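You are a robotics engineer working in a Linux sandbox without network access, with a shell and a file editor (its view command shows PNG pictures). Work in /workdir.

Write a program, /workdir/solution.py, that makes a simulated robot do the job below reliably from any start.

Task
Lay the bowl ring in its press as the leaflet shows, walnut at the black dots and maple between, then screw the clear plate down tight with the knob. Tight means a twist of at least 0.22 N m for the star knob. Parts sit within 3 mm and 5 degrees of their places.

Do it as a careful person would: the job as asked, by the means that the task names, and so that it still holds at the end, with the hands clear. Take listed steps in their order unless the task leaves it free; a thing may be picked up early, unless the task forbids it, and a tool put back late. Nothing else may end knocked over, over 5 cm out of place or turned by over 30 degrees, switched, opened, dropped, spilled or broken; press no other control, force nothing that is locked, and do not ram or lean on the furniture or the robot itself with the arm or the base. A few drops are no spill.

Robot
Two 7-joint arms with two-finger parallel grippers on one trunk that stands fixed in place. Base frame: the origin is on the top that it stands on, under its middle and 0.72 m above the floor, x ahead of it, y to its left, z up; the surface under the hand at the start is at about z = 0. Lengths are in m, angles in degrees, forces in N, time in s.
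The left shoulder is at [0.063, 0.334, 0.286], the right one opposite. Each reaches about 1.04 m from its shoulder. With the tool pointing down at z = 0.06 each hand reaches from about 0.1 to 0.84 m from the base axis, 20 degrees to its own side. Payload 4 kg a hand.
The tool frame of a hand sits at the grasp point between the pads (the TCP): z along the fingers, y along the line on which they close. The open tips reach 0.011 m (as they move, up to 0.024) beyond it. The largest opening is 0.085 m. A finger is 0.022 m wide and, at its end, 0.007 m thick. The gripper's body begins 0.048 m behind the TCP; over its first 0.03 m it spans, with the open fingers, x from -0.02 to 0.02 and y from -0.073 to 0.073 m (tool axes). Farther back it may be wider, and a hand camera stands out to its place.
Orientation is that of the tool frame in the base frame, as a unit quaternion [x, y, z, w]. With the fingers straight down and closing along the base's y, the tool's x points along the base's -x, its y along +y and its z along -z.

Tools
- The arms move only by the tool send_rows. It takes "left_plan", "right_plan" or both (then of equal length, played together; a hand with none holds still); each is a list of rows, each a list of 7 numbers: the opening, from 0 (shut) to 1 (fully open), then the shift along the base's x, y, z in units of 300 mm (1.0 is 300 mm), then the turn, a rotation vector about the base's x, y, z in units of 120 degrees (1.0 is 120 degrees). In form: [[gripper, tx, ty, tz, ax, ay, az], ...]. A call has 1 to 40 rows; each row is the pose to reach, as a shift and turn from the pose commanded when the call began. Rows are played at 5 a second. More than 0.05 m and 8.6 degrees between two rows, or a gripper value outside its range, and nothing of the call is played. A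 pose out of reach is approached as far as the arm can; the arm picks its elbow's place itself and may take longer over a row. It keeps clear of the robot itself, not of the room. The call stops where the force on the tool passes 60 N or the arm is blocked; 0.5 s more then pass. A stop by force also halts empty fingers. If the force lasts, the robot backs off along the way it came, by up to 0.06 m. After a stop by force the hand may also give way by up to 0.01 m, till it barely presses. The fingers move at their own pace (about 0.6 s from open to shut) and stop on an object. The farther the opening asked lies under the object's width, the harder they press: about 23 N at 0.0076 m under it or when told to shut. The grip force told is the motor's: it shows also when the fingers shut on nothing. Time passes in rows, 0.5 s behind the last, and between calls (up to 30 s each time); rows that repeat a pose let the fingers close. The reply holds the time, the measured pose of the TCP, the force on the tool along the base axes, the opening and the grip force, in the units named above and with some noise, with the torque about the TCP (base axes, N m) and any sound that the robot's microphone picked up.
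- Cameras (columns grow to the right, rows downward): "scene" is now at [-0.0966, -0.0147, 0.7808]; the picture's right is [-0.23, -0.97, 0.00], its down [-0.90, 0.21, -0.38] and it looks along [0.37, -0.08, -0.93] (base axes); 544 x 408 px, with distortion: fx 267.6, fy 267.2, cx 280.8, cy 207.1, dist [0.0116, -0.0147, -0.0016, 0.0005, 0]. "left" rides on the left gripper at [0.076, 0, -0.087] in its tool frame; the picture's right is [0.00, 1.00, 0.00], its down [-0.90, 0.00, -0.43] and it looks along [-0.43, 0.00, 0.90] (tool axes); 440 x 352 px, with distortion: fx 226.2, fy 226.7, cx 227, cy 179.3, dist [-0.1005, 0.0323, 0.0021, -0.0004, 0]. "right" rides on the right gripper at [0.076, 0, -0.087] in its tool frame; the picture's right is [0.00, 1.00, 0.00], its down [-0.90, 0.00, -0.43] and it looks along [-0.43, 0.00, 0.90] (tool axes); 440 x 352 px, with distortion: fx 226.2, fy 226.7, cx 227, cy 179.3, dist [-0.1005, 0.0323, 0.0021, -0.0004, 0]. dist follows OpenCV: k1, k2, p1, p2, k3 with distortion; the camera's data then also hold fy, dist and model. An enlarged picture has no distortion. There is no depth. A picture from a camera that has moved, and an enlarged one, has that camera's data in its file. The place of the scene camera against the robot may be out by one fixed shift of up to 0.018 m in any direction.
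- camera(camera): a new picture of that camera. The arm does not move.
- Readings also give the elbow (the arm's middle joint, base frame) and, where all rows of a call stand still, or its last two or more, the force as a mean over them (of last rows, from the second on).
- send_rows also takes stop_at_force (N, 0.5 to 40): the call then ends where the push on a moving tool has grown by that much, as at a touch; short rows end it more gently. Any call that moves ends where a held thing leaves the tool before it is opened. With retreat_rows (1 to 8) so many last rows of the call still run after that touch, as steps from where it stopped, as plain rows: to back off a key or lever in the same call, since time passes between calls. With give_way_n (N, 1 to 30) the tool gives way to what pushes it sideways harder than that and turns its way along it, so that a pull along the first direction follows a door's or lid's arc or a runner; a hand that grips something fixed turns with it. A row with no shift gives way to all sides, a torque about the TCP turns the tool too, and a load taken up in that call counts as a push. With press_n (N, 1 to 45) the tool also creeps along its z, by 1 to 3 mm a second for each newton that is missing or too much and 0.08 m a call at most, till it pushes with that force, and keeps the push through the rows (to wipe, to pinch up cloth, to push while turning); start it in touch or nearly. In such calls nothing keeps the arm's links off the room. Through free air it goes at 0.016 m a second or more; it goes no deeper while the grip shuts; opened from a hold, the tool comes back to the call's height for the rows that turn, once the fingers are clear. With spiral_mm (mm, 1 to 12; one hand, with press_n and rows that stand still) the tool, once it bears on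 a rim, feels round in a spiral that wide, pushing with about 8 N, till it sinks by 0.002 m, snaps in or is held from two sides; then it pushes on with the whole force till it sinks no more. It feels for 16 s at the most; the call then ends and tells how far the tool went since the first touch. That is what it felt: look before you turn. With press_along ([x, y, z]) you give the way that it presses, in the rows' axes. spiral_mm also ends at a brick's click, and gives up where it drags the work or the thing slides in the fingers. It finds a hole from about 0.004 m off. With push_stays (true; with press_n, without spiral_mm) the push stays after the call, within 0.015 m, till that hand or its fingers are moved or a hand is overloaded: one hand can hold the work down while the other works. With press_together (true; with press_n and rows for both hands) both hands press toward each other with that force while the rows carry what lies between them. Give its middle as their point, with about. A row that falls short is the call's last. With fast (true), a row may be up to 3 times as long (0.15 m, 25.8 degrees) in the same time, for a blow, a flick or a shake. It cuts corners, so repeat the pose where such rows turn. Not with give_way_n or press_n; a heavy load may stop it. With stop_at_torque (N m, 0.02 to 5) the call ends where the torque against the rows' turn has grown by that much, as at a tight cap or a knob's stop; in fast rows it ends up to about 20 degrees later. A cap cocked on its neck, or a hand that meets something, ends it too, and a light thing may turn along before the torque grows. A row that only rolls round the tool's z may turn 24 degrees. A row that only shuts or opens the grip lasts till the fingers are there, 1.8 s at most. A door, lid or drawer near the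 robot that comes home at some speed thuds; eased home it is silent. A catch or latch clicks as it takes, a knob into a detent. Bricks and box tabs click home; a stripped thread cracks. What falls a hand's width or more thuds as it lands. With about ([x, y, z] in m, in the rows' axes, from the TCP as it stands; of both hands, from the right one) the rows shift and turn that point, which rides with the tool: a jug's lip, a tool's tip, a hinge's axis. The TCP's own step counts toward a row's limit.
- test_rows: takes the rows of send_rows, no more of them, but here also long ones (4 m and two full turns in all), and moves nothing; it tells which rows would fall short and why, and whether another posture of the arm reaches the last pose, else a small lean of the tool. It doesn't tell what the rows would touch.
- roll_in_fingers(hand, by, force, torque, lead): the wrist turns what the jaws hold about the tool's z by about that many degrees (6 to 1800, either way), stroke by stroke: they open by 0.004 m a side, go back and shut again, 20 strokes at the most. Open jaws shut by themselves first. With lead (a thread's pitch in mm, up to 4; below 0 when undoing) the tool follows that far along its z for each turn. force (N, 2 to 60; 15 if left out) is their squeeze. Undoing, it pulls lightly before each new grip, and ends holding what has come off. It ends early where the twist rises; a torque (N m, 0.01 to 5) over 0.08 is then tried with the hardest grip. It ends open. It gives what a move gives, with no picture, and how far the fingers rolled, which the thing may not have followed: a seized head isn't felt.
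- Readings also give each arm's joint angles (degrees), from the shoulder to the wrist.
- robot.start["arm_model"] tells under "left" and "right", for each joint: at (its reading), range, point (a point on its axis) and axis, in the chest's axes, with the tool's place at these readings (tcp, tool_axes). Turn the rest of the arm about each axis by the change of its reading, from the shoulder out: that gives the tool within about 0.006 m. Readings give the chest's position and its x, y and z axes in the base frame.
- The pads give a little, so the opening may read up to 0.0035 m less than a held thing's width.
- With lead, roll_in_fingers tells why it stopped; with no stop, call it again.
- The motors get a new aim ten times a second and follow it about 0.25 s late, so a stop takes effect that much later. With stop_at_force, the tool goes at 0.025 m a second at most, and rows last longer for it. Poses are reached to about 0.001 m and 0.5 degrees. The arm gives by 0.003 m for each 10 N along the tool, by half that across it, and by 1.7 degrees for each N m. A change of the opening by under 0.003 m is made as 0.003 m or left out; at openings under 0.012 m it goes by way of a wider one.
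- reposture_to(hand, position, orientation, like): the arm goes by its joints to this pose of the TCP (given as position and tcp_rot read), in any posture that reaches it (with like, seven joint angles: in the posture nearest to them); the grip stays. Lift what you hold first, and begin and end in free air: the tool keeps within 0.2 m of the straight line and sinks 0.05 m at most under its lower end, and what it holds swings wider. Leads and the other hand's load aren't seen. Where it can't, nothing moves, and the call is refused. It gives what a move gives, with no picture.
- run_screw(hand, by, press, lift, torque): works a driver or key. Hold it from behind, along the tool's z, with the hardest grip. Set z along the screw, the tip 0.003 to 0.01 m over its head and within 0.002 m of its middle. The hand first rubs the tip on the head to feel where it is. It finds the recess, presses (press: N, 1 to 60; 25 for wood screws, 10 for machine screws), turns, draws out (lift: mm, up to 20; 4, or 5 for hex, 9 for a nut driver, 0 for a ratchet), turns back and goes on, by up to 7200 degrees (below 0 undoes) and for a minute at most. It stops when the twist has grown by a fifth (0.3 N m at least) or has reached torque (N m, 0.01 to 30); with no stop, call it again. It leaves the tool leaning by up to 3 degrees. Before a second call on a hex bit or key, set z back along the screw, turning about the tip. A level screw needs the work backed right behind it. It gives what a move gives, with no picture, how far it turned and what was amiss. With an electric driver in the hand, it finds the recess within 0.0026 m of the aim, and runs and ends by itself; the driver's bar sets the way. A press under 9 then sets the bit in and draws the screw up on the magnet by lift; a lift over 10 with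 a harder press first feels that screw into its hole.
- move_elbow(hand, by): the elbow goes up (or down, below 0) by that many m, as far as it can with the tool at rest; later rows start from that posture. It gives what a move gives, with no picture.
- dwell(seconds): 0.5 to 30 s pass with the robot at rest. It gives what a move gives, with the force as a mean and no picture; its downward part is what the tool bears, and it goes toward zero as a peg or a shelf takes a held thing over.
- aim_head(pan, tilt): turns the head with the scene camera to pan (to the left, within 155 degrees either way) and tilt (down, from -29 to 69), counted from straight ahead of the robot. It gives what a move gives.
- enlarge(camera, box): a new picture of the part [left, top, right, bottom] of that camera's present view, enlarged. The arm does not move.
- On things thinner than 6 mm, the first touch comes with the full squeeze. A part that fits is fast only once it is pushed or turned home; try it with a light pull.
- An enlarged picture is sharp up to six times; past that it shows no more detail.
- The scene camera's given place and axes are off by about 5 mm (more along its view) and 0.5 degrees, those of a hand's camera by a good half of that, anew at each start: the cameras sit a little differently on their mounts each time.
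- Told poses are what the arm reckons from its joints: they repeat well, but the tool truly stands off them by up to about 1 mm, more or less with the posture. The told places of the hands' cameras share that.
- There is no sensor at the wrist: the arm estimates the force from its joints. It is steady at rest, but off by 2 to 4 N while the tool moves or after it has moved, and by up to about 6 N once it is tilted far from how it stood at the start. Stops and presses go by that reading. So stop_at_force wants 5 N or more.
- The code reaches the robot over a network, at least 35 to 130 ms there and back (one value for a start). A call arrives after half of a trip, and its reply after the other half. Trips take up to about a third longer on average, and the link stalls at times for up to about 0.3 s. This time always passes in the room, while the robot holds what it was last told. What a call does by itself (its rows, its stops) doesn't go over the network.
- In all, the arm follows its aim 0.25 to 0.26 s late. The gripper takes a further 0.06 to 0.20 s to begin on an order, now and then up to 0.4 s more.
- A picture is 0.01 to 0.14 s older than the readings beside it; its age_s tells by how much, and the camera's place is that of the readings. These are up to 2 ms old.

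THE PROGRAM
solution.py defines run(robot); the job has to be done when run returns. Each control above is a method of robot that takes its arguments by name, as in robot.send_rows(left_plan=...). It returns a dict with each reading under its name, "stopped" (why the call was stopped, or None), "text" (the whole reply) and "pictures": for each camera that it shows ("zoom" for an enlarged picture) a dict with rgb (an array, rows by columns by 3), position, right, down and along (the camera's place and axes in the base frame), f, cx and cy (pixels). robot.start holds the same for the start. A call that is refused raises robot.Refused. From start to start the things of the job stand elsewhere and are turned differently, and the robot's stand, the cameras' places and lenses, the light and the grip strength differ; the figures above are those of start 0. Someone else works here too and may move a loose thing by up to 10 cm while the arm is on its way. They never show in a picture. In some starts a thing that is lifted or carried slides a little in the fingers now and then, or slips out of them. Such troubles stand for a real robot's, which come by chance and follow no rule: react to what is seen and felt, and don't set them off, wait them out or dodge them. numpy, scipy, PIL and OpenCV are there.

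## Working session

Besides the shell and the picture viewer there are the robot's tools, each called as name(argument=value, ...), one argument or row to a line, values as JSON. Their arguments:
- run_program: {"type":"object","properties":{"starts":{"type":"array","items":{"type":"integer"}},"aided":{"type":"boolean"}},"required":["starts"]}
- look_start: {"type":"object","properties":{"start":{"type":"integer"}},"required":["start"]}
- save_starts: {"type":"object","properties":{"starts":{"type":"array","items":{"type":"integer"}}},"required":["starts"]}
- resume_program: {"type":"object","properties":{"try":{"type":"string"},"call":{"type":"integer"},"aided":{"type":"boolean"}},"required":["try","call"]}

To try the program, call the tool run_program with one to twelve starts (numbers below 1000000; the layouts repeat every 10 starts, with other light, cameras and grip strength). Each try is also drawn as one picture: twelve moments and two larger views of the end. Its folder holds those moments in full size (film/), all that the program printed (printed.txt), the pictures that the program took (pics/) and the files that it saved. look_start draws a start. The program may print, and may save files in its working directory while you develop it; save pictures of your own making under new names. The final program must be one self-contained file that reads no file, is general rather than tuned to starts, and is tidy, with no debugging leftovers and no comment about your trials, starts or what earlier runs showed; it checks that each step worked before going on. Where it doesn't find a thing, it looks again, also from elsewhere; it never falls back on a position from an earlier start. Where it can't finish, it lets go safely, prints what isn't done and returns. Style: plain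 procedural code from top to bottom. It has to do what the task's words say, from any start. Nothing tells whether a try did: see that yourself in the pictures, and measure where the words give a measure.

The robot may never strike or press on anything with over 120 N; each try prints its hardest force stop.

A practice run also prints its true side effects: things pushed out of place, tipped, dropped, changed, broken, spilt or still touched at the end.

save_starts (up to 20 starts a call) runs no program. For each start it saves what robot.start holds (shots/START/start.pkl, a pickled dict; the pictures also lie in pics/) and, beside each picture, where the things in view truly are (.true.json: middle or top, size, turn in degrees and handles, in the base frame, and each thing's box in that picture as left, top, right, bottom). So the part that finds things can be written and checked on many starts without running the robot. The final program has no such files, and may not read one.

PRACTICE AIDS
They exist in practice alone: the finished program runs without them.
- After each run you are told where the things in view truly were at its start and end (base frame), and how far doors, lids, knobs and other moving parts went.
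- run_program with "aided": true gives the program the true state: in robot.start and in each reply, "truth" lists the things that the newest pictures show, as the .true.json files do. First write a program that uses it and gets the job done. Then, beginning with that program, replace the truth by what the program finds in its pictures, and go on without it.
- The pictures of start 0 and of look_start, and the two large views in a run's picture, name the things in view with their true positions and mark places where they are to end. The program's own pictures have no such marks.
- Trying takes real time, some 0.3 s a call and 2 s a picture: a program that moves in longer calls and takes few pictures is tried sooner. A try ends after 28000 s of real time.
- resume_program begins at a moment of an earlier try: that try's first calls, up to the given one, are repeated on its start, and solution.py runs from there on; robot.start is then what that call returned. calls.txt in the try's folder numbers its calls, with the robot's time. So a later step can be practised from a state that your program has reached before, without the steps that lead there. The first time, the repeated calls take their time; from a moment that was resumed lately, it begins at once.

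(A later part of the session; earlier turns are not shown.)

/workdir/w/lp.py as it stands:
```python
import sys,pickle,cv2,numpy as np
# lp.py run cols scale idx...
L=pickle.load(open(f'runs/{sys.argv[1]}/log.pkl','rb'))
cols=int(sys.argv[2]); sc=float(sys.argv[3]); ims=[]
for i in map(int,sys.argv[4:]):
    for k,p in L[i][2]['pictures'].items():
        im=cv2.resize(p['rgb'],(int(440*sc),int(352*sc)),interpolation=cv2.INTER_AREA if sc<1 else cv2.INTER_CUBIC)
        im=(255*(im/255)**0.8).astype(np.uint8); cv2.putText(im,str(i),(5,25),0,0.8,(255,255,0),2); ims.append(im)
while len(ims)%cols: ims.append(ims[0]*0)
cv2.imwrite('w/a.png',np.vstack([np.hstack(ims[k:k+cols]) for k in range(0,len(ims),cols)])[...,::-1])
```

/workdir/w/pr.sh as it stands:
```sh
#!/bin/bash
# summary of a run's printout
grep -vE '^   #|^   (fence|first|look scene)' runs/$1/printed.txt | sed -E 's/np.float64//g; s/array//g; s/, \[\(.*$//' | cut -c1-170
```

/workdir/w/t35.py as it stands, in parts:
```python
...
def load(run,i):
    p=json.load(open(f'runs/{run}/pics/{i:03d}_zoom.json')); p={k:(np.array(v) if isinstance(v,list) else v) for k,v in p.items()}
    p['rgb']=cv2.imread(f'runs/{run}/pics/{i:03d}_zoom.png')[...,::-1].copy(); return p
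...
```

resume_program(
  try="047_start64",
  call=200,
  aided=true,
)

```text
start 64: the program ran to its end; ended at 2414 s after 1054 calls; force stops 1, the hardest at 60 N; side effects: br walnut3 on the floor; picture: runs/052_start64/film.png
truly, at the start (base frame, m): walnut segment middle [0.249, 0.021, 0.011], turned 83.0 degrees; maple segment middle [0.032, 0.238, 0.011], turned 94.0 degrees; walnut segment middle [0.358, 0.141, 0.011], turned -116.0 degrees; walnut segment middle [0.194, 0.371, 0.011], turned 156.0 degrees; maple segment middle [0.206, -0.058, 0.011], turned -150.0 degrees; walnut segment middle [0.317, -0.208, 0.011], turned -96.0 degrees; maple segment middle [0.298, 0.357, 0.011], turned 119.0 degrees; press plate middle [0.318, 0.475, 0.014], turned -89.0 degrees; star knob middle [0.344, 0.035, 0.012], turned 123.0 degrees; bowl ring leaflet middle [0.528, 0.162, 0.133], turned -81.0 degrees; long walnut strip middle [0.47, 0.65, 0.011], turned -22.0 degrees
truly, at the end (base frame, m): walnut segment middle [0.26, 0.151, 0.029], turned -89.0 degrees; maple segment middle [0.02, 0.231, 0.011], turned 95.0 degrees; walnut segment middle [0.211, 0.2, 0.029], turned 0.0 degrees; walnut segment middle [-0.514, -0.227, -0.709], turned 4.0 degrees; maple segment middle [0.206, -0.058, 0.011], turned -150.0 degrees; walnut segment middle [0.161, 0.15, 0.029], turned 90.0 degrees; press plate middle [0.318, 0.475, 0.014], turned -89.0 degrees; star knob middle [0.344, 0.035, 0.012], turned 123.0 degrees; long maple strip middle [0.46, -0.35, 0.011], turned 18.0 degrees
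 20, -58, 131, 26, 41, -41] stops so far: 1, the hardest at 60 N
   #990 repos 2393.2s l [0.3499, 0.0998, 0.1597] [-0.5, -1.4, 0.4] 0.0853 0.1 [37, 19, 0, 113, 0, 47, -38] stops so far: 1, the hardest at 60 N
   #991 camera 
   #992 send_ 2394.6s l [0.3498, 0.0997, 0.1597] [-0.6, -1.5, 0.6] 0.0853 0.0 [37, 19, 0, 113, 0, 47, -38] stops so far: 1, the hardest at 60 N
   #993 repos 2396.9s l [0.2001, -0.1005, 0.1602] [-0.2, -1.2, 0.0] 0.0853 0.0 [71, 28, -1, 98, 1, 53, -12] stops so far: 1, the hardest at 60 N
   #994 camera 
   #995 send_ 2398.3s l [0.2002, -0.1004, 0.1603] [0.1, -0.6, 0.0] 0.0853 0.0 [71, 28, -1, 98, 0, 53, -12] stops so far: 1, the hardest at 60 N
   #996 repos 2400.4s l [-0.0004, -0.1299, 0.1601] [0.6, -0.8, 1.2] 0.0853 0.0 [96, 29, 0, 95, 0, 54, -38] stops so far: 1, the hardest at 60 N
   #997 camera 
   #998 send_ 2401.9s l [0.0001, -0.13, 0.1602] [0.5, -0.9, 1.2] 0.0853 0.1 [96, 29, 0, 95, 0, 54, -37] stops so far: 1, the hardest at 60 N
   #999 repos 2404.4s l [0.2382, -0.1683, 0.2633] [-0.4, -0.3, 0.4] 0.0853 0.0 [69, 32, -1, 70, 0, 77, -4] stops so far: 1, the hardest at 60 N
   #1000 repos 2406.9s l [0.4, -0.2505, 0.1601] [0.4, -0.9, 0.9] 0.0853 0.1 [59, 59, 0, 36, 0, 84, 0] stops so far: 1, the hardest at 60 N
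   #1001 camera 
   #1002 send_ 2408.3s l [0.3998, -0.2503, 0.16] [0.4, -0.9, 1.0] 0.0853 0.0 [59, 59, 0, 36, 0, 84, 0] stops so far: 1, the hardest at 60 N
   #1003 repos 2411.8s l [0.2272, -0.4029, 0.1509] [-0.3, -1.8, -0.5] 0.0853 0.0 [70, 60, 0, 37, -15, 68, 53] stops so far: 1, the hardest at 60 N
   #1004 camera 
   #1005 enlarge 
   look left maple [ 0.038 -0.289] ('maple', array([ 0.0388, -0.2808,  0.011 ]), np.float64(-128.2), array([0., 0., 1.]), np.float64(0.21), [('maple', 0.17), ('maple', 0.19), ('maple', 0.14)])
   look left maple [ 0.074 -0.319] None
   #1006 enlarge 
   look left maple [ 0.037 -0.288] None
   look left maple [ 0.072 -0.318] ('maple', array([ 0.0598, -0.3063,  0.011 ]), np.float64(-130.0), array([0., 0., 1.]), np.float64(0.22), [('maple', 0.17), ('maple', 0.19), ('maple', 0.16)])
>> truth ('walnut segment', [0.26, 0.151, 0.029], 'yaw', -89.0, 'tilt', 0, [0.018, 0.04]) ('walnut segment', [0.211, 0.2, 0.029], 'yaw', 0.0, 'tilt', 0, [0.018, 0.04]) ('walnut segment', [0.161, 0.15, 0.029], 'yaw', 90.0, 'tilt', 0, [0.018, 0.04]) ('walnut segment', [-0.514, -0.227, -0.709], 'yaw', 4.0, 'tilt', 0, [-0.72, -0.698])
Mishap: no loose walnut is in sight.
Trouble('no loose walnut is in sight')
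real 1914
```

```bash
cd /workdir; d=$(ls runs | tail -1); echo $d; w/pr.sh $d | sed -E "s/\('walnut segment', \[[0-9., ]*0.029\][^)]*\)//g"; grep -E '^   #.*(reach|stopped)' runs/$d/printed.txt | cut -c1-200; grep '^>>' runs/$d/printed.txt | sed -E "s/\('walnut segment', \[[0-9., ]*0.029\][^)]*\)//g" | cut -c1-200
```

```text
052_start64
>> truth  ('maple segment', [0.034, 0.239, 0.011], 'yaw', 103.0, 'tilt', 0, [0.0, 0.022]) 
drag left (0.004, -39, 0) [ 0.001 -0.045  0.   ] 12.8
>> truth   ('
Mishap: the walnut lay too near the robot to be gripped.
drag left (0, -39, 0) [ 0.001 -0.045  0.   ] 6.5
>> truth   ('
Mishap: the walnut lay too near the robot to be gripped.
drag left (0, -39, 15) [-0.01  -0.044  0.   ] 7.2
>> truth   ('
Mishap: the walnut lay too near the robot to be gripped.
grasp walnut right 26 [0.26 0.96 0.  ] 0.028 False 0.0 10.4
   look right maple [0.039 0.222] ('maple', ([0.0221, 0.2322, 0.011 ]), (-264.1), ([0., 0., 1.]), (0.68)
>> truth   ('
Mishap: the walnut lies differently now.
grasp walnut right 26 [0.27 0.96 0.  ] 0.028 False 0.0 15.6
   look right maple [0.038 0.222] ('maple', ([0.0219, 0.2325, 0.011 ]), (-264.4), ([0., 0., 1.]), (0.68)
>> truth   ('
Mishap: the walnut lies differently now.
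grasp walnut left 52 [-0.27 -0.96 -0.  ] 0.028 False 0.0 17.2
   look left maple [0.02 0.23] None
   look left walnut [0.061 0.209] ('walnut', ([0.0595, 0.2082, 0.011 ]), (-15.1), ([0., 0., 1.]), (0.66)
   set aside at [0.21  0.32  0.011] [0. 0. 1.]
>> truth   ('
Mishap: stopped (left hand): the held thing left the tool; the commanded pose is now the measured one.
   look left maple [0.095 0.421] ('maple', ([0.0944, 0.4196, 0.011 ]), (52.0), ([0., 0., 1.]), (0.77)
   look left maple [-0.026  0.401] None
   look left maple [0.024 0.387] None
   look left maple [0.091 0.414] None
   look left maple [-0.027  0.4  ] ('maple', ([-0.0273,  0.4035,  0.011 ]), (-108.9), ([0., 0., 1.]), (0.18)
   look left maple [0.026 0.386] None
   look left maple [0.09  0.422] None
   look left maple [ 0.037 -0.289] ('maple', ([ 0.0378, -0.2816,  0.011 ]), (-115.2), ([0., 0., 1.]), (0.22)
   look left maple [ 0.072 -0.318] None
   look left maple [ 0.037 -0.288] None
   look left maple [ 0.072 -0.318] ('maple', ([ 0.0603, -0.3038,  0.011 ]), (-140.0), ([0., 0., 1.]), (0.22)
>> truth   ('
Mishap: no loose walnut is in sight.
   slot 0 0.038 0.66 [ 0.78  0.42 -0.22]
   slot 1 0.019 0.77 [0.69 0.25 0.29]
   slot 2 0.038 0.81 [ 0.63  0.36 -0.15]
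   slot 3 0.019 0.81 [0.75 0.28 0.09]
   slot 4 0.038 0.74 [ 0.66  0.38 -0.3 ]
   slot 5 0.018 0.89 [0.7  0.26 0.26]
   slot 6 0.017 0.89 [0.75 0.28 0.35]
   slot 7 0.019 0.79 [0.7  0.25 0.44]
stray maple [0.151 0.233 0.053] [-0.92 -0.39  0.  ] -18.5
>> truth   ('
   look left maple [0.095 0.421] ('maple', ([0.0944, 0.4197, 0.011 ]), (52.0), ([0., 0., 1.]), (0.77)
   look left maple [ 0.55  -0.306] ('maple', ([ 0.5703, -0.3139,  0.011 ]), (18.0), ([0., 0., 1.]), (0.49)
   look left maple [ 0.589 -0.304] None
   look left maple [ 0.623 -0.297] None
   look left maple [ 0.55  -0.307] None
   look left maple [ 0.589 -0.304] ('maple', ([ 0.604, -0.303,  0.011]), (18.3), ([0., 0., 1.]), (0.5)
   look left maple [ 0.623 -0.297] ('maple', ([ 0.6134, -0.3   ,  0.011 ]), (16.8), ([0., 0., 1.]), (0.55)
   look left maple [0.003 0.393] None
   look left maple [0.091 0.415] None
   look left maple [0.004 0.395] ('maple', ([-0.0136,  0.4065,  0.011 ]), (-152.5), ([0., 0., 1.]), (0.19)
   look left maple [0.091 0.423] None
   look left maple [-0.035  0.34 ] None
   look left maple [0.005 0.394] ('maple', ([-0.0046,  0.4048,  0.011 ]), (-155.9), ([0., 0., 1.]), (0.19)
   look left maple [0.091 0.423] None
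   look left maple [ 0.031 -0.284] ('maple', ([ 0.0395, -0.2829,  0.011 ]), (-117.2), ([0., 0., 1.]), (0.22)
   look left maple [ 0.053 -0.305] ('maple', ([ 0.05  , -0.2957,  0.011 ]), (-122.2), ([0., 0., 1.]), (0.23)
   look left maple [ 0.082 -0.326] None
   look left maple [ 0.037 -0.289] None
   look left maple [ 0.073 -0.319] ('maple', ([ 0.0642, -0.3099,  0.011 ]), (-137.9), ([0., 0., 1.]), (0.22)
>> truth   ('
Mishap: no loose walnut is in sight.
   slot 0 0.038 0.67 [ 0.77  0.42 -0.22]
   slot 1 0.019 0.77 [0.68 0.25 0.28]
   slot 2 0.038 0.79 [ 0.62  0.35 -0.15]
   slot 3 0.019 0.81 [0.75 0.28 0.09]
   slot 4 0.038 0.76 [ 0.66  0.37 -0.3 ]
   slot 5 0.018 0.89 [0.69 0.26 0.26]
   slot 6 0.017 0.88 [0.74 0.28 0.35]
   slot 7 0.019 0.78 [0.69 0.25 0.44]
stray maple [0.154 0.234 0.049] [-1.    0.04  0.  ] -18.5
>> truth   ('
   look left maple [0.095 0.421] ('maple', ([0.0943, 0.4196, 0.011 ]), (51.7), ([0., 0., 1.]), (0.78)
   look left maple [ 0.551 -0.306] ('maple', ([ 0.5682, -0.3142,  0.011 ]), (18.8), ([0., 0., 1.]), (0.48)
   look left maple [ 0.59  -0.304] None
   look left maple [ 0.623 -0.297] None
   look left maple [ 0.551 -0.306] None
   look left maple [ 0.59  -0.304] ('maple', ([ 0.6038, -0.3029,  0.011 ]), (18.4), ([0., 0., 1.]), (0.5)
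   look left maple [ 0.623 -0.297] ('maple', ([ 0.6131, -0.3   ,  0.011 ]), (18.0), ([0., 0., 1.]), (0.55)
   look left maple [-0.022  0.402] None
   look left maple [0.026 0.386] None
   look left maple [0.09  0.414] None
   look left maple [-0.035  0.339] None
   look left maple [0.016 0.392] ('maple', ([0.0064, 0.4035, 0.011 ]), (-158.9), ([0., 0., 1.]), (0.23)
   look left maple [0.09  0.422] None
   look left maple [ 0.031 -0.284] ('maple', ([ 0.0384, -0.2819,  0.011 ]), (-122.6), ([0., 0., 1.]), (0.21)
   look left maple [ 0.052 -0.304] ('maple', ([ 0.0544, -0.3004,  0.011 ]), (-128.9), ([0., 0., 1.]), (0.22)
   look left maple [ 0.08  -0.323] None
   look left maple [ 0.036 -0.289] None
   look left maple [ 0.071 -0.318] ('maple', ([ 0.0576, -0.3015,  0.011 ]), (-138.2), ([0., 0., 1.]), (0.22)
>> truth   ('
Mishap: no loose walnut is in sight.
   slot 0 0.038 0.67 [ 0.78  0.42 -0.22]
   slot 1 0.019 0.78 [0.69 0.25 0.29]
   slot 2 0.038 0.79 [ 0.63  0.36 -0.15]
   slot 3 0.019 0.8 [0.75 0.28 0.08]
   slot 4 0.038 0.74 [ 0.66  0.37 -0.3 ]
   slot 5 0.017 0.89 [0.7  0.26 0.26]
   slot 6 0.017 0.89 [0.74 0.28 0.35]
   slot 7 0.019 0.78 [0.69 0.25 0.43]
stray maple [0.125 0.204 0.047] [ 0.45  0.89 -0.  ] -18.5
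>> truth   ('
   look left maple [0.095 0.421] ('maple', ([0.0944, 0.4196, 0.011 ]), (52.0), ([0., 0., 1.]), (0.77)
   look left maple [ 0.55  -0.306] ('maple', ([ 0.5678, -0.3143,  0.011 ]), (18.0), ([0., 0., 1.]), (0.48)
   look left maple [ 0.589 -0.304] None
   look left maple [ 0.623 -0.297] None
   look left maple [ 0.55  -0.306] None
   look left maple [ 0.589 -0.304] ('maple', ([ 0.6064, -0.302 ,  0.011 ]), (17.6), ([0., 0., 1.]), (0.49)
   look left maple [ 0.623 -0.297] ('maple', ([ 0.6133, -0.2998,  0.011 ]), (17.5), ([0., 0., 1.]), (0.55)
   look left maple [-0.035  0.339] ('maple', ([-0.0297,  0.343 ,  0.011 ]), (69.6), ([0., 0., 1.]), (0.17)
   look left maple [-0.025  0.402] None
   look left maple [0.023 0.388] None
   look left maple [0.091 0.415] None
   look left maple [-0.024  0.401] None
   look left maple [0.026 0.387] ('maple', ([0.0163, 0.396 , 0.011 ]), (-170.2), ([0., 0., 1.]), (0.23)
   look left maple [0.09  0.423] None
   look left maple [ 0.037 -0.29 ] ('maple', ([ 0.0356, -0.2846,  0.011 ]), (-115.4), ([0., 0., 1.]), (0.18)
   look left maple [ 0.072 -0.318] None
   look left maple [ 0.037 -0.289] None
   look left maple [ 0.072 -0.319] ('maple', ([ 0.0616, -0.3067,  0.011 ]), (-134.9), ([0., 0., 1.]), (0.21)
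>> truth   ('
Mishap: no loose walnut is in sight.
   slot 0 0.038 0.68 [ 0.78  0.42 -0.22]
   slot 1 0.019 0.77 [0.69 0.25 0.29]
   slot 2 0.038 0.81 [ 0.62  0.36 -0.15]
   slot 3 0.019 0.83 [0.75 0.28 0.09]
   slot 4 0.038 0.77 [ 0.66  0.38 -0.3 ]
   slot 5 0.018 0.88 [0.7  0.26 0.26]
   slot 6 0.017 0.89 [0.74 0.28 0.35]
   slot 7 0.019 0.79 [0.69 0.25 0.44]
stray maple [0.146 0.227 0.062] [ 0.33 -0.94 -0.  ] -18.5
>> truth   ('
   look left maple [0.095 0.421] ('maple', ([0.0943, 0.4196, 0.011 ]), (52.0), ([0., 0., 1.]), (0.78)
   look left maple [ 0.55  -0.307] None
   look left maple [ 0.589 -0.304] ('maple', ([ 0.5968, -0.3055,  0.011 ]), (18.3), ([0., 0., 1.]), (0.49)
   look left maple [ 0.623 -0.297] ('maple', ([ 0.6135, -0.3003,  0.011 ]), (17.5), ([0., 0., 1.]), (0.56)
   look left maple [-0.024  0.401] None
   look left maple [0.027 0.386] None
   look left maple [0.09  0.415] None
   look left maple [-0.036  0.34 ] None
   look left maple [0.001 0.395] ('maple', ([-0.016 ,  0.4082,  0.011 ]), (-148.9), ([0., 0., 1.]), (0.19)
   look left maple [0.09  0.422] None
   look left maple [ 0.032 -0.283] ('maple', ([ 0.0369, -0.2806,  0.011 ]), (-115.2), ([0., 0., 1.]), (0.21)
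   look left maple [ 0.053 -0.304] ('maple', ([ 0.047 , -0.2875,  0.011 ]), (-138.3), ([0., 0., 1.]), (0.22)
   look left maple [ 0.082 -0.326] None
   look left maple [ 0.032 -0.284] None
   look left maple [ 0.053 -0.304] ('maple', ([ 0.0454, -0.288 ,  0.011 ]), (-130.9), ([0., 0., 1.]), (0.22)
   look left maple [ 0.082 -0.325] ('maple', ([ 0.0727, -0.3072,  0.011 ]), (60.7), ([0., 0., 1.]), (0.33)
>> truth   ('
Mishap: no loose walnut is in sight.
   slot 0 0.038 0.7 [ 0.76  0.42 -0.22]
   slot 1 0.019 0.78 [0.68 0.25 0.29]
   slot 2 0.038 0.8 [ 0.62  0.36 -0.15]
   slot 3 0.019 0.81 [0.75 0.28 0.08]
   slot 4 0.038 0.75 [ 0.66  0.37 -0.3 ]
   slot 5 0.018 0.89 [0.69 0.26 0.26]
   slot 6 0.017 0.89 [0.74 0.28 0.35]
   slot 7 0.019 0.79 [0.69 0.25 0.44]
stray maple [0.124 0.204 0.047] [ 0.94 -0.34  0.  ] -18.5
>> truth   ('
   look left maple [0.095 0.422] ('maple', ([0.0944, 0.4198, 0.011 ]), (52.0), ([0., 0., 1.]), (0.78)
   look left maple [ 0.55  -0.306] ('maple', ([ 0.5702, -0.313 ,  0.011 ]), (18.0), ([0., 0., 1.]), (0.5)
   look left maple [ 0.589 -0.303] None
   look left maple [ 0.623 -0.297] None
   look left maple [ 0.55  -0.306] None
   look left maple [ 0.589 -0.303] ('maple', ([ 0.6031, -0.3027,  0.011 ]), (18.0), ([0., 0., 1.]), (0.49)
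   look left maple [ 0.623 -0.297] ('maple', ([ 0.6128, -0.2996,  0.011 ]), (17.5), ([0., 0., 1.]), (0.56)
   look left maple [-0.027  0.399] None
   look left maple [0.025 0.387] None
   look left maple [0.091 0.415] None
   look left maple [-0.028  0.4  ] ('maple', ([-0.0244,  0.4081,  0.011 ]), (-121.2), ([0., 0., 1.]), (0.19)
   look left maple [0.025 0.387] ('maple', ([0.0118, 0.3986, 0.011 ]), (-170.3), ([0., 0., 1.]), (0.23)
   look left maple [0.091 0.423] None
   look left maple [ 0.036 -0.289] ('maple', ([ 0.0352, -0.2847,  0.011 ]), (-114.9), ([0., 0., 1.]), (0.18)
   look left maple [ 0.072 -0.317] None
   look left maple [ 0.036 -0.289] None
   look left maple [ 0.072 -0.318] ('maple', ([ 0.0597, -0.3075,  0.011 ]), (-123.1), ([0., 0., 1.]), (0.22)
>> truth   ('
Mishap: no loose walnut is in sight.
   slot 0 0.039 0.67 [ 0.77  0.42 -0.22]
   slot 1 0.02 0.77 [0.69 0.25 0.28]
   slot 2 0.038 0.79 [ 0.63  0.36 -0.15]
   slot 3 0.02 0.79 [0.75 0.28 0.09]
   slot 4 0.039 0.76 [ 0.66  0.37 -0.3 ]
   slot 5 0.018 0.88 [0.69 0.26 0.26]
   slot 6 0.017 0.89 [0.74 0.28 0.35]
   slot 7 0.019 0.79 [0.69 0.25 0.43]
stray maple [0.158 0.234 0.052] [1.   0.06 0.  ] -18.5
>> truth   ('
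   look left maple [0.094 0.422] ('maple', ([0.0941, 0.4197, 0.011 ]), (52.0), ([0., 0., 1.]), (0.77)
   look left maple [ 0.552 -0.307] ('maple', ([ 0.5693, -0.3146,  0.011 ]), (18.0), ([0., 0., 1.]), (0.48)
   look left maple [ 0.59  -0.304] None
   look left maple [ 0.624 -0.298] None
   look left maple [ 0.551 -0.307] None
   look left maple [ 0.59  -0.304] ('maple', ([ 0.6039, -0.3035,  0.011 ]), (18.3), ([0., 0., 1.]), (0.49)
   look left maple [ 0.623 -0.298] ('maple', ([ 0.6136, -0.3005,  0.011 ]), (17.5), ([0., 0., 1.]), (0.55)
   look left maple [-0.028  0.401] None
   look left maple [0.025 0.387] None
   look left maple [0.09  0.416] None
   look left maple [-0.029  0.401] None
   look left maple [0.024 0.387] ('maple', ([0.0127, 0.3985, 0.011 ]), (-170.6), ([0., 0., 1.]), (0.23)
   look left maple [0.09  0.422] None
   look left maple [ 0.037 -0.29 ] ('maple', ([ 0.0376, -0.2812,  0.011 ]), (-124.6), ([0., 0., 1.]), (0.21)
   look left maple [ 0.073 -0.319] None
   look left maple [ 0.033 -0.284] None
   look left maple [ 0.054 -0.304] ('maple', ([ 0.0515, -0.2971,  0.011 ]), (-125.7), ([0., 0., 1.]), (0.23)
   look left maple [ 0.083 -0.325] ('maple', ([ 0.0702, -0.3056,  0.011 ]), (-160.7), ([0., 0., 1.]), (0.25)
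>> truth   ('
Mishap: no loose walnut is in sight.
   slot 0 0.038 0.66 [ 0.78  0.43 -0.22]
   slot 1 0.019 0.76 [0.69 0.25 0.28]
   slot 2 0.039 0.78 [ 0.63  0.36 -0.15]
   slot 3 0.02 0.8 [0.75 0.28 0.08]
   slot 4 0.039 0.75 [ 0.66  0.37 -0.3 ]
   slot 5 0.018 0.88 [0.7  0.26 0.26]
   slot 6 0.017 0.89 [0.74 0.28 0.35]
   slot 7 0.019 0.77 [0.7  0.25 0.43]
stray maple [0.123 0.193 0.052] [-0.93  0.37 -0.  ] -18.5
>> truth   ('
   look left maple [0.095 0.421] ('maple', ([0.0943, 0.4196, 0.011 ]), (51.7), ([0., 0., 1.]), (0.77)
   look left maple [ 0.55  -0.306] ('maple', ([ 0.5705, -0.3133,  0.011 ]), (17.8), ([0., 0., 1.]), (0.5)
   look left maple [ 0.589 -0.304] None
   look left maple [ 0.623 -0.297] None
   look left maple [ 0.55  -0.306] None
   look left maple [ 0.589 -0.304] ('maple', ([ 0.585 , -0.3088,  0.011 ]), (18.3), ([0., 0., 1.]), (0.49)
   look left maple [ 0.623 -0.297] ('maple', ([ 0.6132, -0.2998,  0.011 ]), (17.1), ([0., 0., 1.]), (0.55)
   look left maple [-0.036  0.34 ] ('maple', ([-0.0299,  0.3448,  0.011 ]), (73.0), ([0., 0., 1.]), (0.16)
   look left maple [-0.     0.396] None
   look left maple [0.091 0.415] None
   look left maple [-0.023  0.403] None
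   look left maple [0.029 0.385] ('maple', ([0.0152, 0.3967, 0.011 ]), (-170.5), ([0., 0., 1.]), (0.23)
   look left maple [0.091 0.423] None
   look left maple [ 0.032 -0.286] ('maple', ([ 0.0378, -0.2811,  0.011 ]), (-123.0), ([0., 0., 1.]), (0.21)
   look left maple [ 0.053 -0.304] ('maple', ([ 0.0539, -0.2966,  0.011 ]), (-137.9), ([0., 0., 1.]), (0.23)
   look left maple [ 0.082 -0.326] None
   look left maple [ 0.038 -0.29 ] None
   look left maple [ 0.074 -0.319] ('maple', ([ 0.0615, -0.307 ,  0.011 ]), (-134.9), ([0., 0., 1.]), (0.22)
>> truth   ('
Mishap: no loose walnut is in sight.
   slot 0 0.038 0.67 [ 0.77  0.42 -0.22]
   slot 1 0.019 0.77 [0.69 0.25 0.29]
   slot 2 0.038 0.81 [ 0.62  0.35 -0.15]
   slot 3 0.019 0.8 [0.75 0.28 0.08]
   slot 4 0.038 0.76 [ 0.66  0.37 -0.3 ]
   slot 5 0.017 0.88 [0.69 0.26 0.26]
   slot 6 0.017 0.89 [0.74 0.28 0.35]
   slot 7 0.019 0.78 [0.69 0.25 0.43]
stray maple [0.129 0.215 0.056] [ 1.   -0.05 -0.  ] -18.5
>> truth   ('
   look left maple [0.095 0.422] ('maple', ([0.0942, 0.4196, 0.011 ]), (51.7), ([0., 0., 1.]), (0.77)
   look left maple [ 0.551 -0.306] ('maple', ([ 0.5691, -0.3138,  0.011 ]), (18.0), ([0., 0., 1.]), (0.48)
   look left maple [ 0.59  -0.304] None
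   look left maple [ 0.623 -0.297] None
   look left maple [ 0.55  -0.306] None
   look left maple [ 0.589 -0.304] ('maple', ([ 0.6057, -0.3022,  0.011 ]), (18.3), ([0., 0., 1.]), (0.49)
   look left maple [ 0.623 -0.297] ('maple', ([ 0.6129, -0.2999,  0.011 ]), (17.1), ([0., 0., 1.]), (0.55)
   look left maple [-0.024  0.401] None
   look left maple [0.025 0.388] None
   look left maple [0.09  0.414] None
   look left maple [-0.025  0.399] ('maple', ([-0.0196,  0.4099,  0.011 ]), (-163.1), ([0., 0., 1.]), (0.18)
   look left maple [0.026 0.387] ('maple', ([0.0131, 0.3996, 0.011 ]), (-157.2), ([0., 0., 1.]), (0.24)
   look left maple [0.09  0.423] None
   look left maple [ 0.038 -0.289] ('maple', ([ 0.0388, -0.2808,  0.011 ]), (-128.2), ([0., 0., 1.]), (0.21)
   look left maple [ 0.074 -0.319] None
   look left maple [ 0.037 -0.288] None
   look left maple [ 0.072 -0.318] ('maple', ([ 0.0598, -0.3063,  0.011 ]), (-130.0), ([0., 0., 1.]), (0.22)
>> truth   ('
Mishap: no loose walnut is in sight.
Trouble('no loose walnut is in sight')
real 1914
   #13 send_ 464.9s l [0.0614, 0.2534, 0.0637] [1.4, 1.6, -0.6] 0.0 31.4 [88, 37, 0, 139, 0, 41, 0] left hand out of reach, approached as far as the arm can: row 5 (row 5: the arm would meet the robot
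   #14 send_ 466.6s l [0.0612, 0.2535, 0.0475] [0.5, 1.6, 0.8] 0.0 29.8 [88, 41, 0, 139, 0, 38, 0] stopped in row 2 (left hand): the force on the tool changed by as much as was asked; the commanded po
   #30 send_ 503.6s l [0.0621, 0.2519, 0.0474] [1.4, 0.5, -0.1] 0.0 30.0 [87, 41, 0, 139, 0, 38, 0] stopped in row 2 (left hand): the force on the tool changed by as much as was asked; the commanded p
   #31 send_ 505.5s l [0.063, 0.2334, 0.0475] [1.7, 1.5, 0.2] 0.0 31.7 [87, 41, 0, 135, 0, 42, 0] stops so far: 1, the hardest at 60 N stopped in row 7 (left hand): the force on the tool passed its li
   #46 send_ 539.4s l [0.0655, 0.2428, 0.0473] [0.6, 1.9, 0.8] 0.0 29.9 [74, 41, -2, 138, -1, 39, -3] stops so far: 1, the hardest at 60 N stopped in row 2 (left hand): the force on the tool changed b
   #90 repos 638.7s l [-0.1342, 0.5308, 0.1545] [-0.4, -0.1, -1.0] 0.0135 0.0 [-71, 27, 84, 130, -34, 52, -134] heard: thud, thud stops so far: 1, the hardest at 60 N stopped (left hand): the held thi
>> truth  ('maple segment', [0.034, 0.239, 0.011], 'yaw', 103.0, 'tilt', 0, [0.0, 0.022])  ('walnut segment', [0.063, 0.265, 0.011], 'yaw', -21.0, 'tilt', 0, [0.0, 0.022]) ('maple segment', [0.206, -0
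>> truth   ('walnut segment', [0.065, 0.255, 0.011], 'yaw', -15.0, 'tilt', 0, [0.0, 0.022]) 
>> truth   ('walnut segment', [0.066, 0.246, 0.011], 'yaw', -14.0, 'tilt', 0, [0.0, 0.022]) 
>> truth   ('walnut segment', [0.057, 0.21, 0.011], 'yaw', -15.0, 'tilt', 0, [0.0, 0.022]) 
>> truth   ('walnut segment', [0.057, 0.21, 0.011], 'yaw', -15.0, 'tilt', 0, [0.0, 0.022]) 
>> truth   ('walnut segment', [0.057, 0.21, 0.011], 'yaw', -15.0, 'tilt', 0, [0.0, 0.022]) 
>> truth   ('walnut segment', [-0.444, 0.379, -0.655], 'yaw', 5.0, 'tilt', 47, [-0.684, -0.625])  ('walnut segment', [-0.526, 0.246, -0.668], 'yaw', 50.0, 'tilt', 19, [-0.688, -0.648])
>> truth    ('walnut segment', [-0.514, -0.227, -0.709], 'yaw', 4.0, 'tilt', 0, [-0.72, -0.698])
>> truth   ('walnut segment', [-0.514, -0.227, -0.709], 'yaw', 4.0, 'tilt', 0, [-0.72, -0.698]) 
>> truth    ('walnut segment', [-0.514, -0.227, -0.709], 'yaw', 4.0, 'tilt', 0, [-0.72, -0.698])
>> truth   ('walnut segment', [-0.514, -0.227, -0.709], 'yaw', 4.0, 'tilt', 0, [-0.72, -0.698]) 
>> truth    ('walnut segment', [-0.514, -0.227, -0.709], 'yaw', 4.0, 'tilt', 0, [-0.72, -0.698])
>> truth   ('walnut segment', [-0.514, -0.227, -0.709], 'yaw', 4.0, 'tilt', 0, [-0.72, -0.698]) 
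>> truth    ('walnut segment', [-0.514, -0.227, -0.709], 'yaw', 4.0, 'tilt', 0, [-0.72, -0.698])
>> truth   ('walnut segment', [-0.514, -0.227, -0.709], 'yaw', 4.0, 'tilt', 0, [-0.72, -0.698]) 
>> truth    ('walnut segment', [-0.514, -0.227, -0.709], 'yaw', 4.0, 'tilt', 0, [-0.72, -0.698])
>> truth   ('walnut segment', [-0.514, -0.227, -0.709], 'yaw', 4.0, 'tilt', 0, [-0.72, -0.698]) 
>> truth    ('walnut segment', [-0.514, -0.227, -0.709], 'yaw', 4.0, 'tilt', 0, [-0.72, -0.698])
>> truth   ('walnut segment', [-0.514, -0.227, -0.709], 'yaw', 4.0, 'tilt', 0, [-0.72, -0.698]) 
>> truth    ('walnut segment', [-0.514, -0.227, -0.709], 'yaw', 4.0, 'tilt', 0, [-0.72, -0.698])
>> truth   ('walnut segment', [-0.514, -0.227, -0.709], 'yaw', 4.0, 'tilt', 0, [-0.72, -0.698]) 
>> truth    ('walnut segment', [-0.514, -0.227, -0.709], 'yaw', 4.0, 'tilt', 0, [-0.72, -0.698])
>> truth   ('walnut segment', [-0.514, -0.227, -0.709], 'yaw', 4.0, 'tilt', 0, [-0.72, -0.698]) 
>> truth    ('walnut segment', [-0.514, -0.227, -0.709], 'yaw', 4.0, 'tilt', 0, [-0.72, -0.698])
```

```bash
cd /workdir; grep -E '^   #(1[0-8]|2[7-9]|3[0-4]|4[4-9]|8[4-9]|90) ' runs/052_start64/printed.txt | sed 's/stops so far: 1, the hardest at 60 N//' | cut -c1-260; python3 - <<'E'
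import pickle
L=pickle.load(open('runs/052_start64/log.pkl','rb'))
print(L[31][2]['text'][-700:])
import re
lines=open('runs/052_start64/printed.txt').read().split('\n')
k=[i for i,l in enumerate(lines) if '0.6134, -0.3 ' in l][0]
print([l[:60] for l in lines[k-12:k+1]])
E
```

```text
   #10 send_ 451.4s l [0.0602, 0.6929, 0.268] [-1.4, -0.2, 0.0] 0.0 31.1 [-90, 10, 0, 102, 0, 67, 0]
   #11 repos 457.3s l [0.2591, 0.3969, 0.2457] [-0.2, -1.0, -0.9] 0.0 31.6 [26, -13, 36, 128, 9, 63, 0]
   #12 repos 460.9s l [0.0619, 0.1944, 0.1247] [0.8, 1.3, -0.3] 0.0 31.1 [89, 29, 0, 127, 0, 62, 0]
   #13 send_ 464.9s l [0.0614, 0.2534, 0.0637] [1.4, 1.6, -0.6] 0.0 31.4 [88, 37, 0, 139, 0, 41, 0] left hand out of reach, approached as far as the arm can: row 5 (row 5: the arm would meet the robot's body; short by 0.006 m and 0.0 degrees)
   #14 send_ 466.6s l [0.0612, 0.2535, 0.0475] [0.5, 1.6, 0.8] 0.0 29.8 [88, 41, 0, 139, 0, 38, 0] stopped in row 2 (left hand): the force on the tool changed by as much as was asked; the commanded pose now lies on the row's line, as far along as the tool got
   #15 send_ 469.2s l [0.0622, 0.208, 0.0383] [0.7, 2.1, -0.4] 0.0 31.2 [88, 43, 0, 131, 0, 44, 0]
   #16 send_ 470.2s l [0.062, 0.2084, 0.0587] [0.0, 0.4, -0.5] 0.0 30.7 [88, 39, 0, 131, 0, 47, 0]
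   #17 send_ 471.2s l [0.0628, 0.1867, 0.0862] [0.8, 1.6, -0.5] 0.0 31.3 [87, 35, -1, 127, 0, 56, 0]
   #18 send_ 472.3s l [0.0629, 0.186, 0.1261] [1.2, 1.7, -1.3] 0.0 31.4 [87, 29, -1, 125, 0, 63, 0]
   #27 repos 490.5s l [0.3416, 0.3557, 0.1607] [-0.7, -0.7, -0.2] 0.0 31.5 [-60, 24, -71, 126, 31, 50, -3]
   #28 repos 497.9s l [0.0635, 0.1888, 0.1254] [-0.1, 1.5, 0.8] 0.0 30.9 [88, 29, 0, 126, 0, 63, 0]
   #29 send_ 502.1s l [0.0619, 0.2521, 0.0595] [0.3, 1.7, -0.2] 0.0 31.1 [87, 38, 0, 139, 0, 40, 0]
   #30 send_ 503.6s l [0.0621, 0.2519, 0.0474] [1.4, 0.5, -0.1] 0.0 30.0 [87, 41, 0, 139, 0, 38, 0] stopped in row 2 (left hand): the force on the tool changed by as much as was asked; the commanded pose now lies on the row's line, as far along as the tool got
   #31 send_ 505.5s l [0.063, 0.2334, 0.0475] [1.7, 1.5, 0.2] 0.0 31.7 [87, 41, 0, 135, 0, 42, 0]  stopped in row 7 (left hand): the force on the tool passed its limit at 60 N (the readings are from after the stop); the commanded pose is now the measured one
   #32 send_ 506.5s l [0.0627, 0.2331, 0.0674] [-0.1, 0.7, -1.2] 0.0 30.8 [87, 37, 0, 135, 0, 46, 0] 
   #33 send_ 507.6s l [0.0637, 0.2111, 0.0952] [1.0, 2.2, -0.8] 0.0 31.2 [87, 33, 0, 131, 0, 54, 0] 
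   #34 send_ 508.6s l [0.0635, 0.2111, 0.1251] [0.0, 1.4, -0.4] 0.0 31.6 [87, 28, -1, 130, 0, 61, 0] 
   #44 repos 533.7s l [0.0843, 0.1835, 0.1252] [0.9, 1.8, -0.3] 0.0 31.2 [74, 29, -2, 125, -1, 63, -2] 
   #45 send_ 537.9s l [0.0651, 0.2432, 0.06] [-0.2, 0.6, -0.6] 0.0 31.0 [74, 38, -2, 138, -1, 41, -3] 
   #46 send_ 539.4s l [0.0655, 0.2428, 0.0473] [0.6, 1.9, 0.8] 0.0 29.9 [74, 41, -2, 138, -1, 39, -3]  stopped in row 2 (left hand): the force on the tool changed by as much as was asked; the commanded pose now lies on the row's line, as far along as the tool 
   #47 send_ 542.0s l [0.0555, 0.2019, 0.0474] [2.4, 5.4, 8.1] 0.0 29.7 [77, 42, -4, 130, -3, 46, -5] 
   #48 send_ 543.0s l [0.0555, 0.1989, 0.0646] [0.1, 0.3, -2.0] 0.0 31.4 [76, 38, -4, 130, -3, 49, -5] 
   #49 send_ 544.1s l [0.0621, 0.1779, 0.0912] [1.2, 2.0, -0.3] 0.0 31.0 [76, 35, -4, 126, -3, 57, -5] 
   #84 send_ 626.9s l [0.0228, 0.2183, 0.0414] [2.9, -1.3, 1.8] 0.0416 0.2 [-156, 63, 47, 139, -21, 39, -120] 
   #85 send_ 628.6s l [0.0424, 0.2133, 0.025] [2.2, -0.7, 1.3] 0.0416 0.0 [-160, 66, 43, 141, -25, 32, -117] 
   #86 send_ 630.2s l [0.0423, 0.2134, 0.0254] [2.1, 0.0, 2.9] 0.0281 40.0 [-160, 66, 43, 141, -25, 32, -117] 
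   #87 send_ 631.7s l [0.0427, 0.2132, 0.0369] [2.1, -1.2, 1.1] 0.0281 39.6 [-159, 64, 45, 142, -23, 33, -118] 
   #88 send_ 633.4s l [0.0422, 0.2132, 0.1251] [2.5, -0.7, 1.9] 0.0281 39.8 [-149, 51, 63, 143, -7, 47, -120] 
   #89 camera 
   #90 repos 638.7s l [-0.1342, 0.5308, 0.1545] [-0.4, -0.1, -1.0] 0.0135 0.0 [-71, 27, 84, 130, -34, 52, -134] heard: thud, thud  stopped (left hand): the held thing left the tool; the commanded pose is now the measured one
, 0.6001]
right_position: [0.0598, -0.6927, 0.2682]
right_tcp_rot: [0.707, -0.707, 0.0, 0.0]
right_ft_force: [0.6, -3.4, 1.5]
right_wrist_torque: [0.44, 0.05, 0.12]
right_width: 0.0255
right_grip_force: 0.0
right_joint angles: [-89.2, 10.0, 1.2, 103.0, -0.2, 67.1, 0.4]
right_elbow: [0.0562, -0.4031, 0.6999]
left joints allow a turn about the tool's z of: [280.0, -100.0]
chest position: [0.0, 0.0001, 0.2859]
chest axes: [[1.0, 0.0, 0.0], [0.0, 1.0, 0.0], [0.0, 0.0, 1.0]]
head pan, tilt: [11.2, 67.2]
stops so far: 1, the hardest at 60 N
stopped in row 7 (left hand): the force on the tool passed its limit at 60 N (the readings are from after the stop); the commanded pose is now the measured one
['   #217 repos 889.9s l [0.0002, 0.1302, 0.2399] [-0.1, -2.4,', '   #218 camera ', '   #219 send_ 891.3s l [0.0003, 0.1303, 0.2397] [0.5, -2.3, ', '   #220 repos 895.3s l [0.3506, 0.1004, 0.2397] [-0.5, 0.0, ', '   #221 camera ', '   #222 enlarge ', "   look left maple [ 0.55  -0.306] ('maple', array([ 0.5703,", '   look left maple [ 0.589 -0.304] None', '   look left maple [ 0.623 -0.297] None', '   #223 enlarge ', '   look left maple [ 0.55  -0.307] None', "   look left maple [ 0.589 -0.304] ('maple', array([ 0.604, ", "   look left maple [ 0.623 -0.297] ('maple', array([ 0.6134,"]
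```

```bash
cd /workdir; python3 - <<'E'
import glob,re,numpy as np
rows=[]
for f in sorted(glob.glob('runs/0[2-5]*/printed.txt')):
    t=open(f).read(); m=re.search(r'calibrated \d+ \[([-\d.]+), ([-\d.]+)',t)
    if not m: continue
    py=float(m[2]); P=[]
    for m in re.finditer(r'repos [\d.]+s (\w) \[([-\d., ]+)\] \[.*?\] ([\d.]+) ([\d.]+)',t):
        if float(m[4])>8 and float(m[3])>0.015: P.append([float(a) for a in m[2].split(',')])
    if P:
        P=np.array(P); print(f[5:-12],len(P),'min x',P[:,0].min().round(2),'max x',P[:,0].max().round(2),'max aside',np.abs(P[:,1]-py).max().round(2),'max z',P[:,2].max().round(2))
E
python3 w/lp.py 052_start64 3 1.1 221 222 223
```

```text
024_start0 18 min x 0.06 max x 0.37 max aside 0.54 max z 0.28
024_start1 18 min x 0.12 max x 0.47 max aside 0.39 max z 0.19
025_start2 23 min x 0.12 max x 0.35 max aside 0.28 max z 0.26
025_start3 48 min x -0.11 max x 0.31 max aside 0.28 max z 0.16
025_start6 19 min x 0.12 max x 0.45 max aside 0.3 max z 0.28
028_start13 13 min x -0.01 max x 0.31 max aside 0.28 max z 0.16
029_start10 7 min x 0.14 max x 0.27 max aside 0.18 max z 0.19
029_start12 3 min x 0.2 max x 0.31 max aside 0.05 max z 0.13
029_start18 20 min x 0.12 max x 0.49 max aside 0.36 max z 0.3
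029_start23 20 min x -0.09 max x 0.31 max aside 0.3 max z 0.29
030_start10 20 min x 0.15 max x 0.38 max aside 0.23 max z 0.28
030_start12 18 min x 0.11 max x 0.35 max aside 0.26 max z 0.26
030_start4 19 min x -0.08 max x 0.4 max aside 0.21 max z 0.29
031_start17 15 min x 0.15 max x 0.45 max aside 0.21 max z 0.14
031_start25 14 min x 0.22 max x 0.37 max aside 0.21 max z 0.21
031_start9 19 min x 0.15 max x 0.39 max aside 0.41 max z 0.29
043_start52 19 min x 0.11 max x 0.42 max aside 0.38 max z 0.24
043_start54 18 min x 0.06 max x 0.36 max aside 0.21 max z 0.26
```

View /workdir/w/a.png

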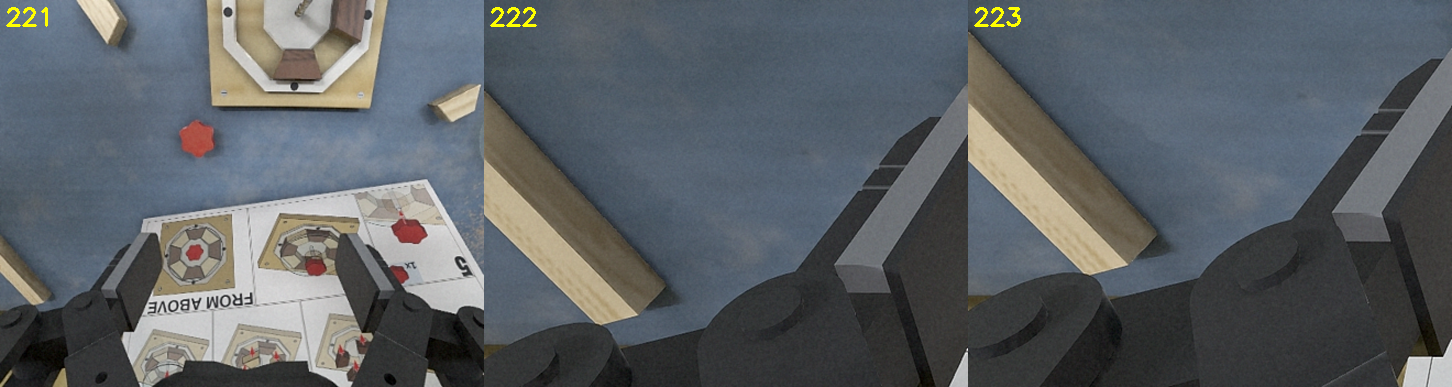

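```bash
cd /workdir && ls && ls src w | head -150 && wc -l src/[a-k]_*.py && cat w/build.sh && cat w/ed.py
```

```text
__pycache__
pics
runs
shots
solution.py
src
start0
w
src:
a_head.py
b_arm.py
c_move.py
d_see.py
dev.py
e_parts.py
f_scan.py
f_survey.py
g_fetch.py
h_lay.py
i_clamp.py
j_main.py
x0.py
x1.py
x10.py
x11.py
x12.py
x13.py
x14.py
x15.py
x16.py
x17.py
x18.py
x19.py
x2.py
x3.py
x4.py
x5.py
x6.py
x7.py
x8.py
x9.py

w:
__pycache__
a.png
body.py
build.sh
dev_041.py
ed.py
final.py
final_039.py
final_041.py
final_045.py
geo.pkl
geo.py
geo2.py
geo3.py
ih.py
kin.py
lib.py
lp.py
m0.png
m1.png
m2.png
mont.py
mvs.py
pr.sh
scans
scans.py
scans2
scans2.py
sol.py
sol_old.py
src_030
src_039
src_041
src_045
t1.py
t10.py
t11.py
t12.pkl
t12.py
t13.py
t14.py
t15.py
t16.py
t17.py
t18.py
t19.py
t2.py
t20.py
t21.py
t22.py
t23.pkl
t23.py
t24.py
t25.py
t26.py
t27.py
t28.py
t29.py
t3.py
t30.py
t31.py
t32.py
t33.py
t34.py
t35.py
t36.pkl
t36.py
t37.py
t38.py
t39.pkl
t39.py
t4.py
t40.py
t41.py
t42.py
t43.py
t44.py
t5.py
t6.py
t7.py
t8.py
t9.py
  115 src/a_head.py
  185 src/b_arm.py
   90 src/c_move.py
  194 src/d_see.py
  285 src/e_parts.py
  170 src/f_scan.py
  153 src/f_survey.py
  350 src/g_fetch.py
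   69 src/h_lay.py
  120 src/i_clamp.py
   86 src/j_main.py
 1817 total
#!/bin/bash
# build.sh <main.py> : dev build;  build.sh final : the final file
cd /workdir; cat src/[a-k]_*.py > w/sol.py; grep -v '#DEV$' w/sol.py > w/final.py
if [ "$1" = final ]; then cp w/final.py solution.py; else cat w/sol.py $1 src/dev.py > solution.py; fi
python3 -m py_compile solution.py w/final.py
def sub(f,a,b):
    f='/workdir/src/'+f
    s=open(f).read(); assert s.count(a)==1,(f,a,s.count(a)); open(f,'w').write(s.replace(a,b))
```

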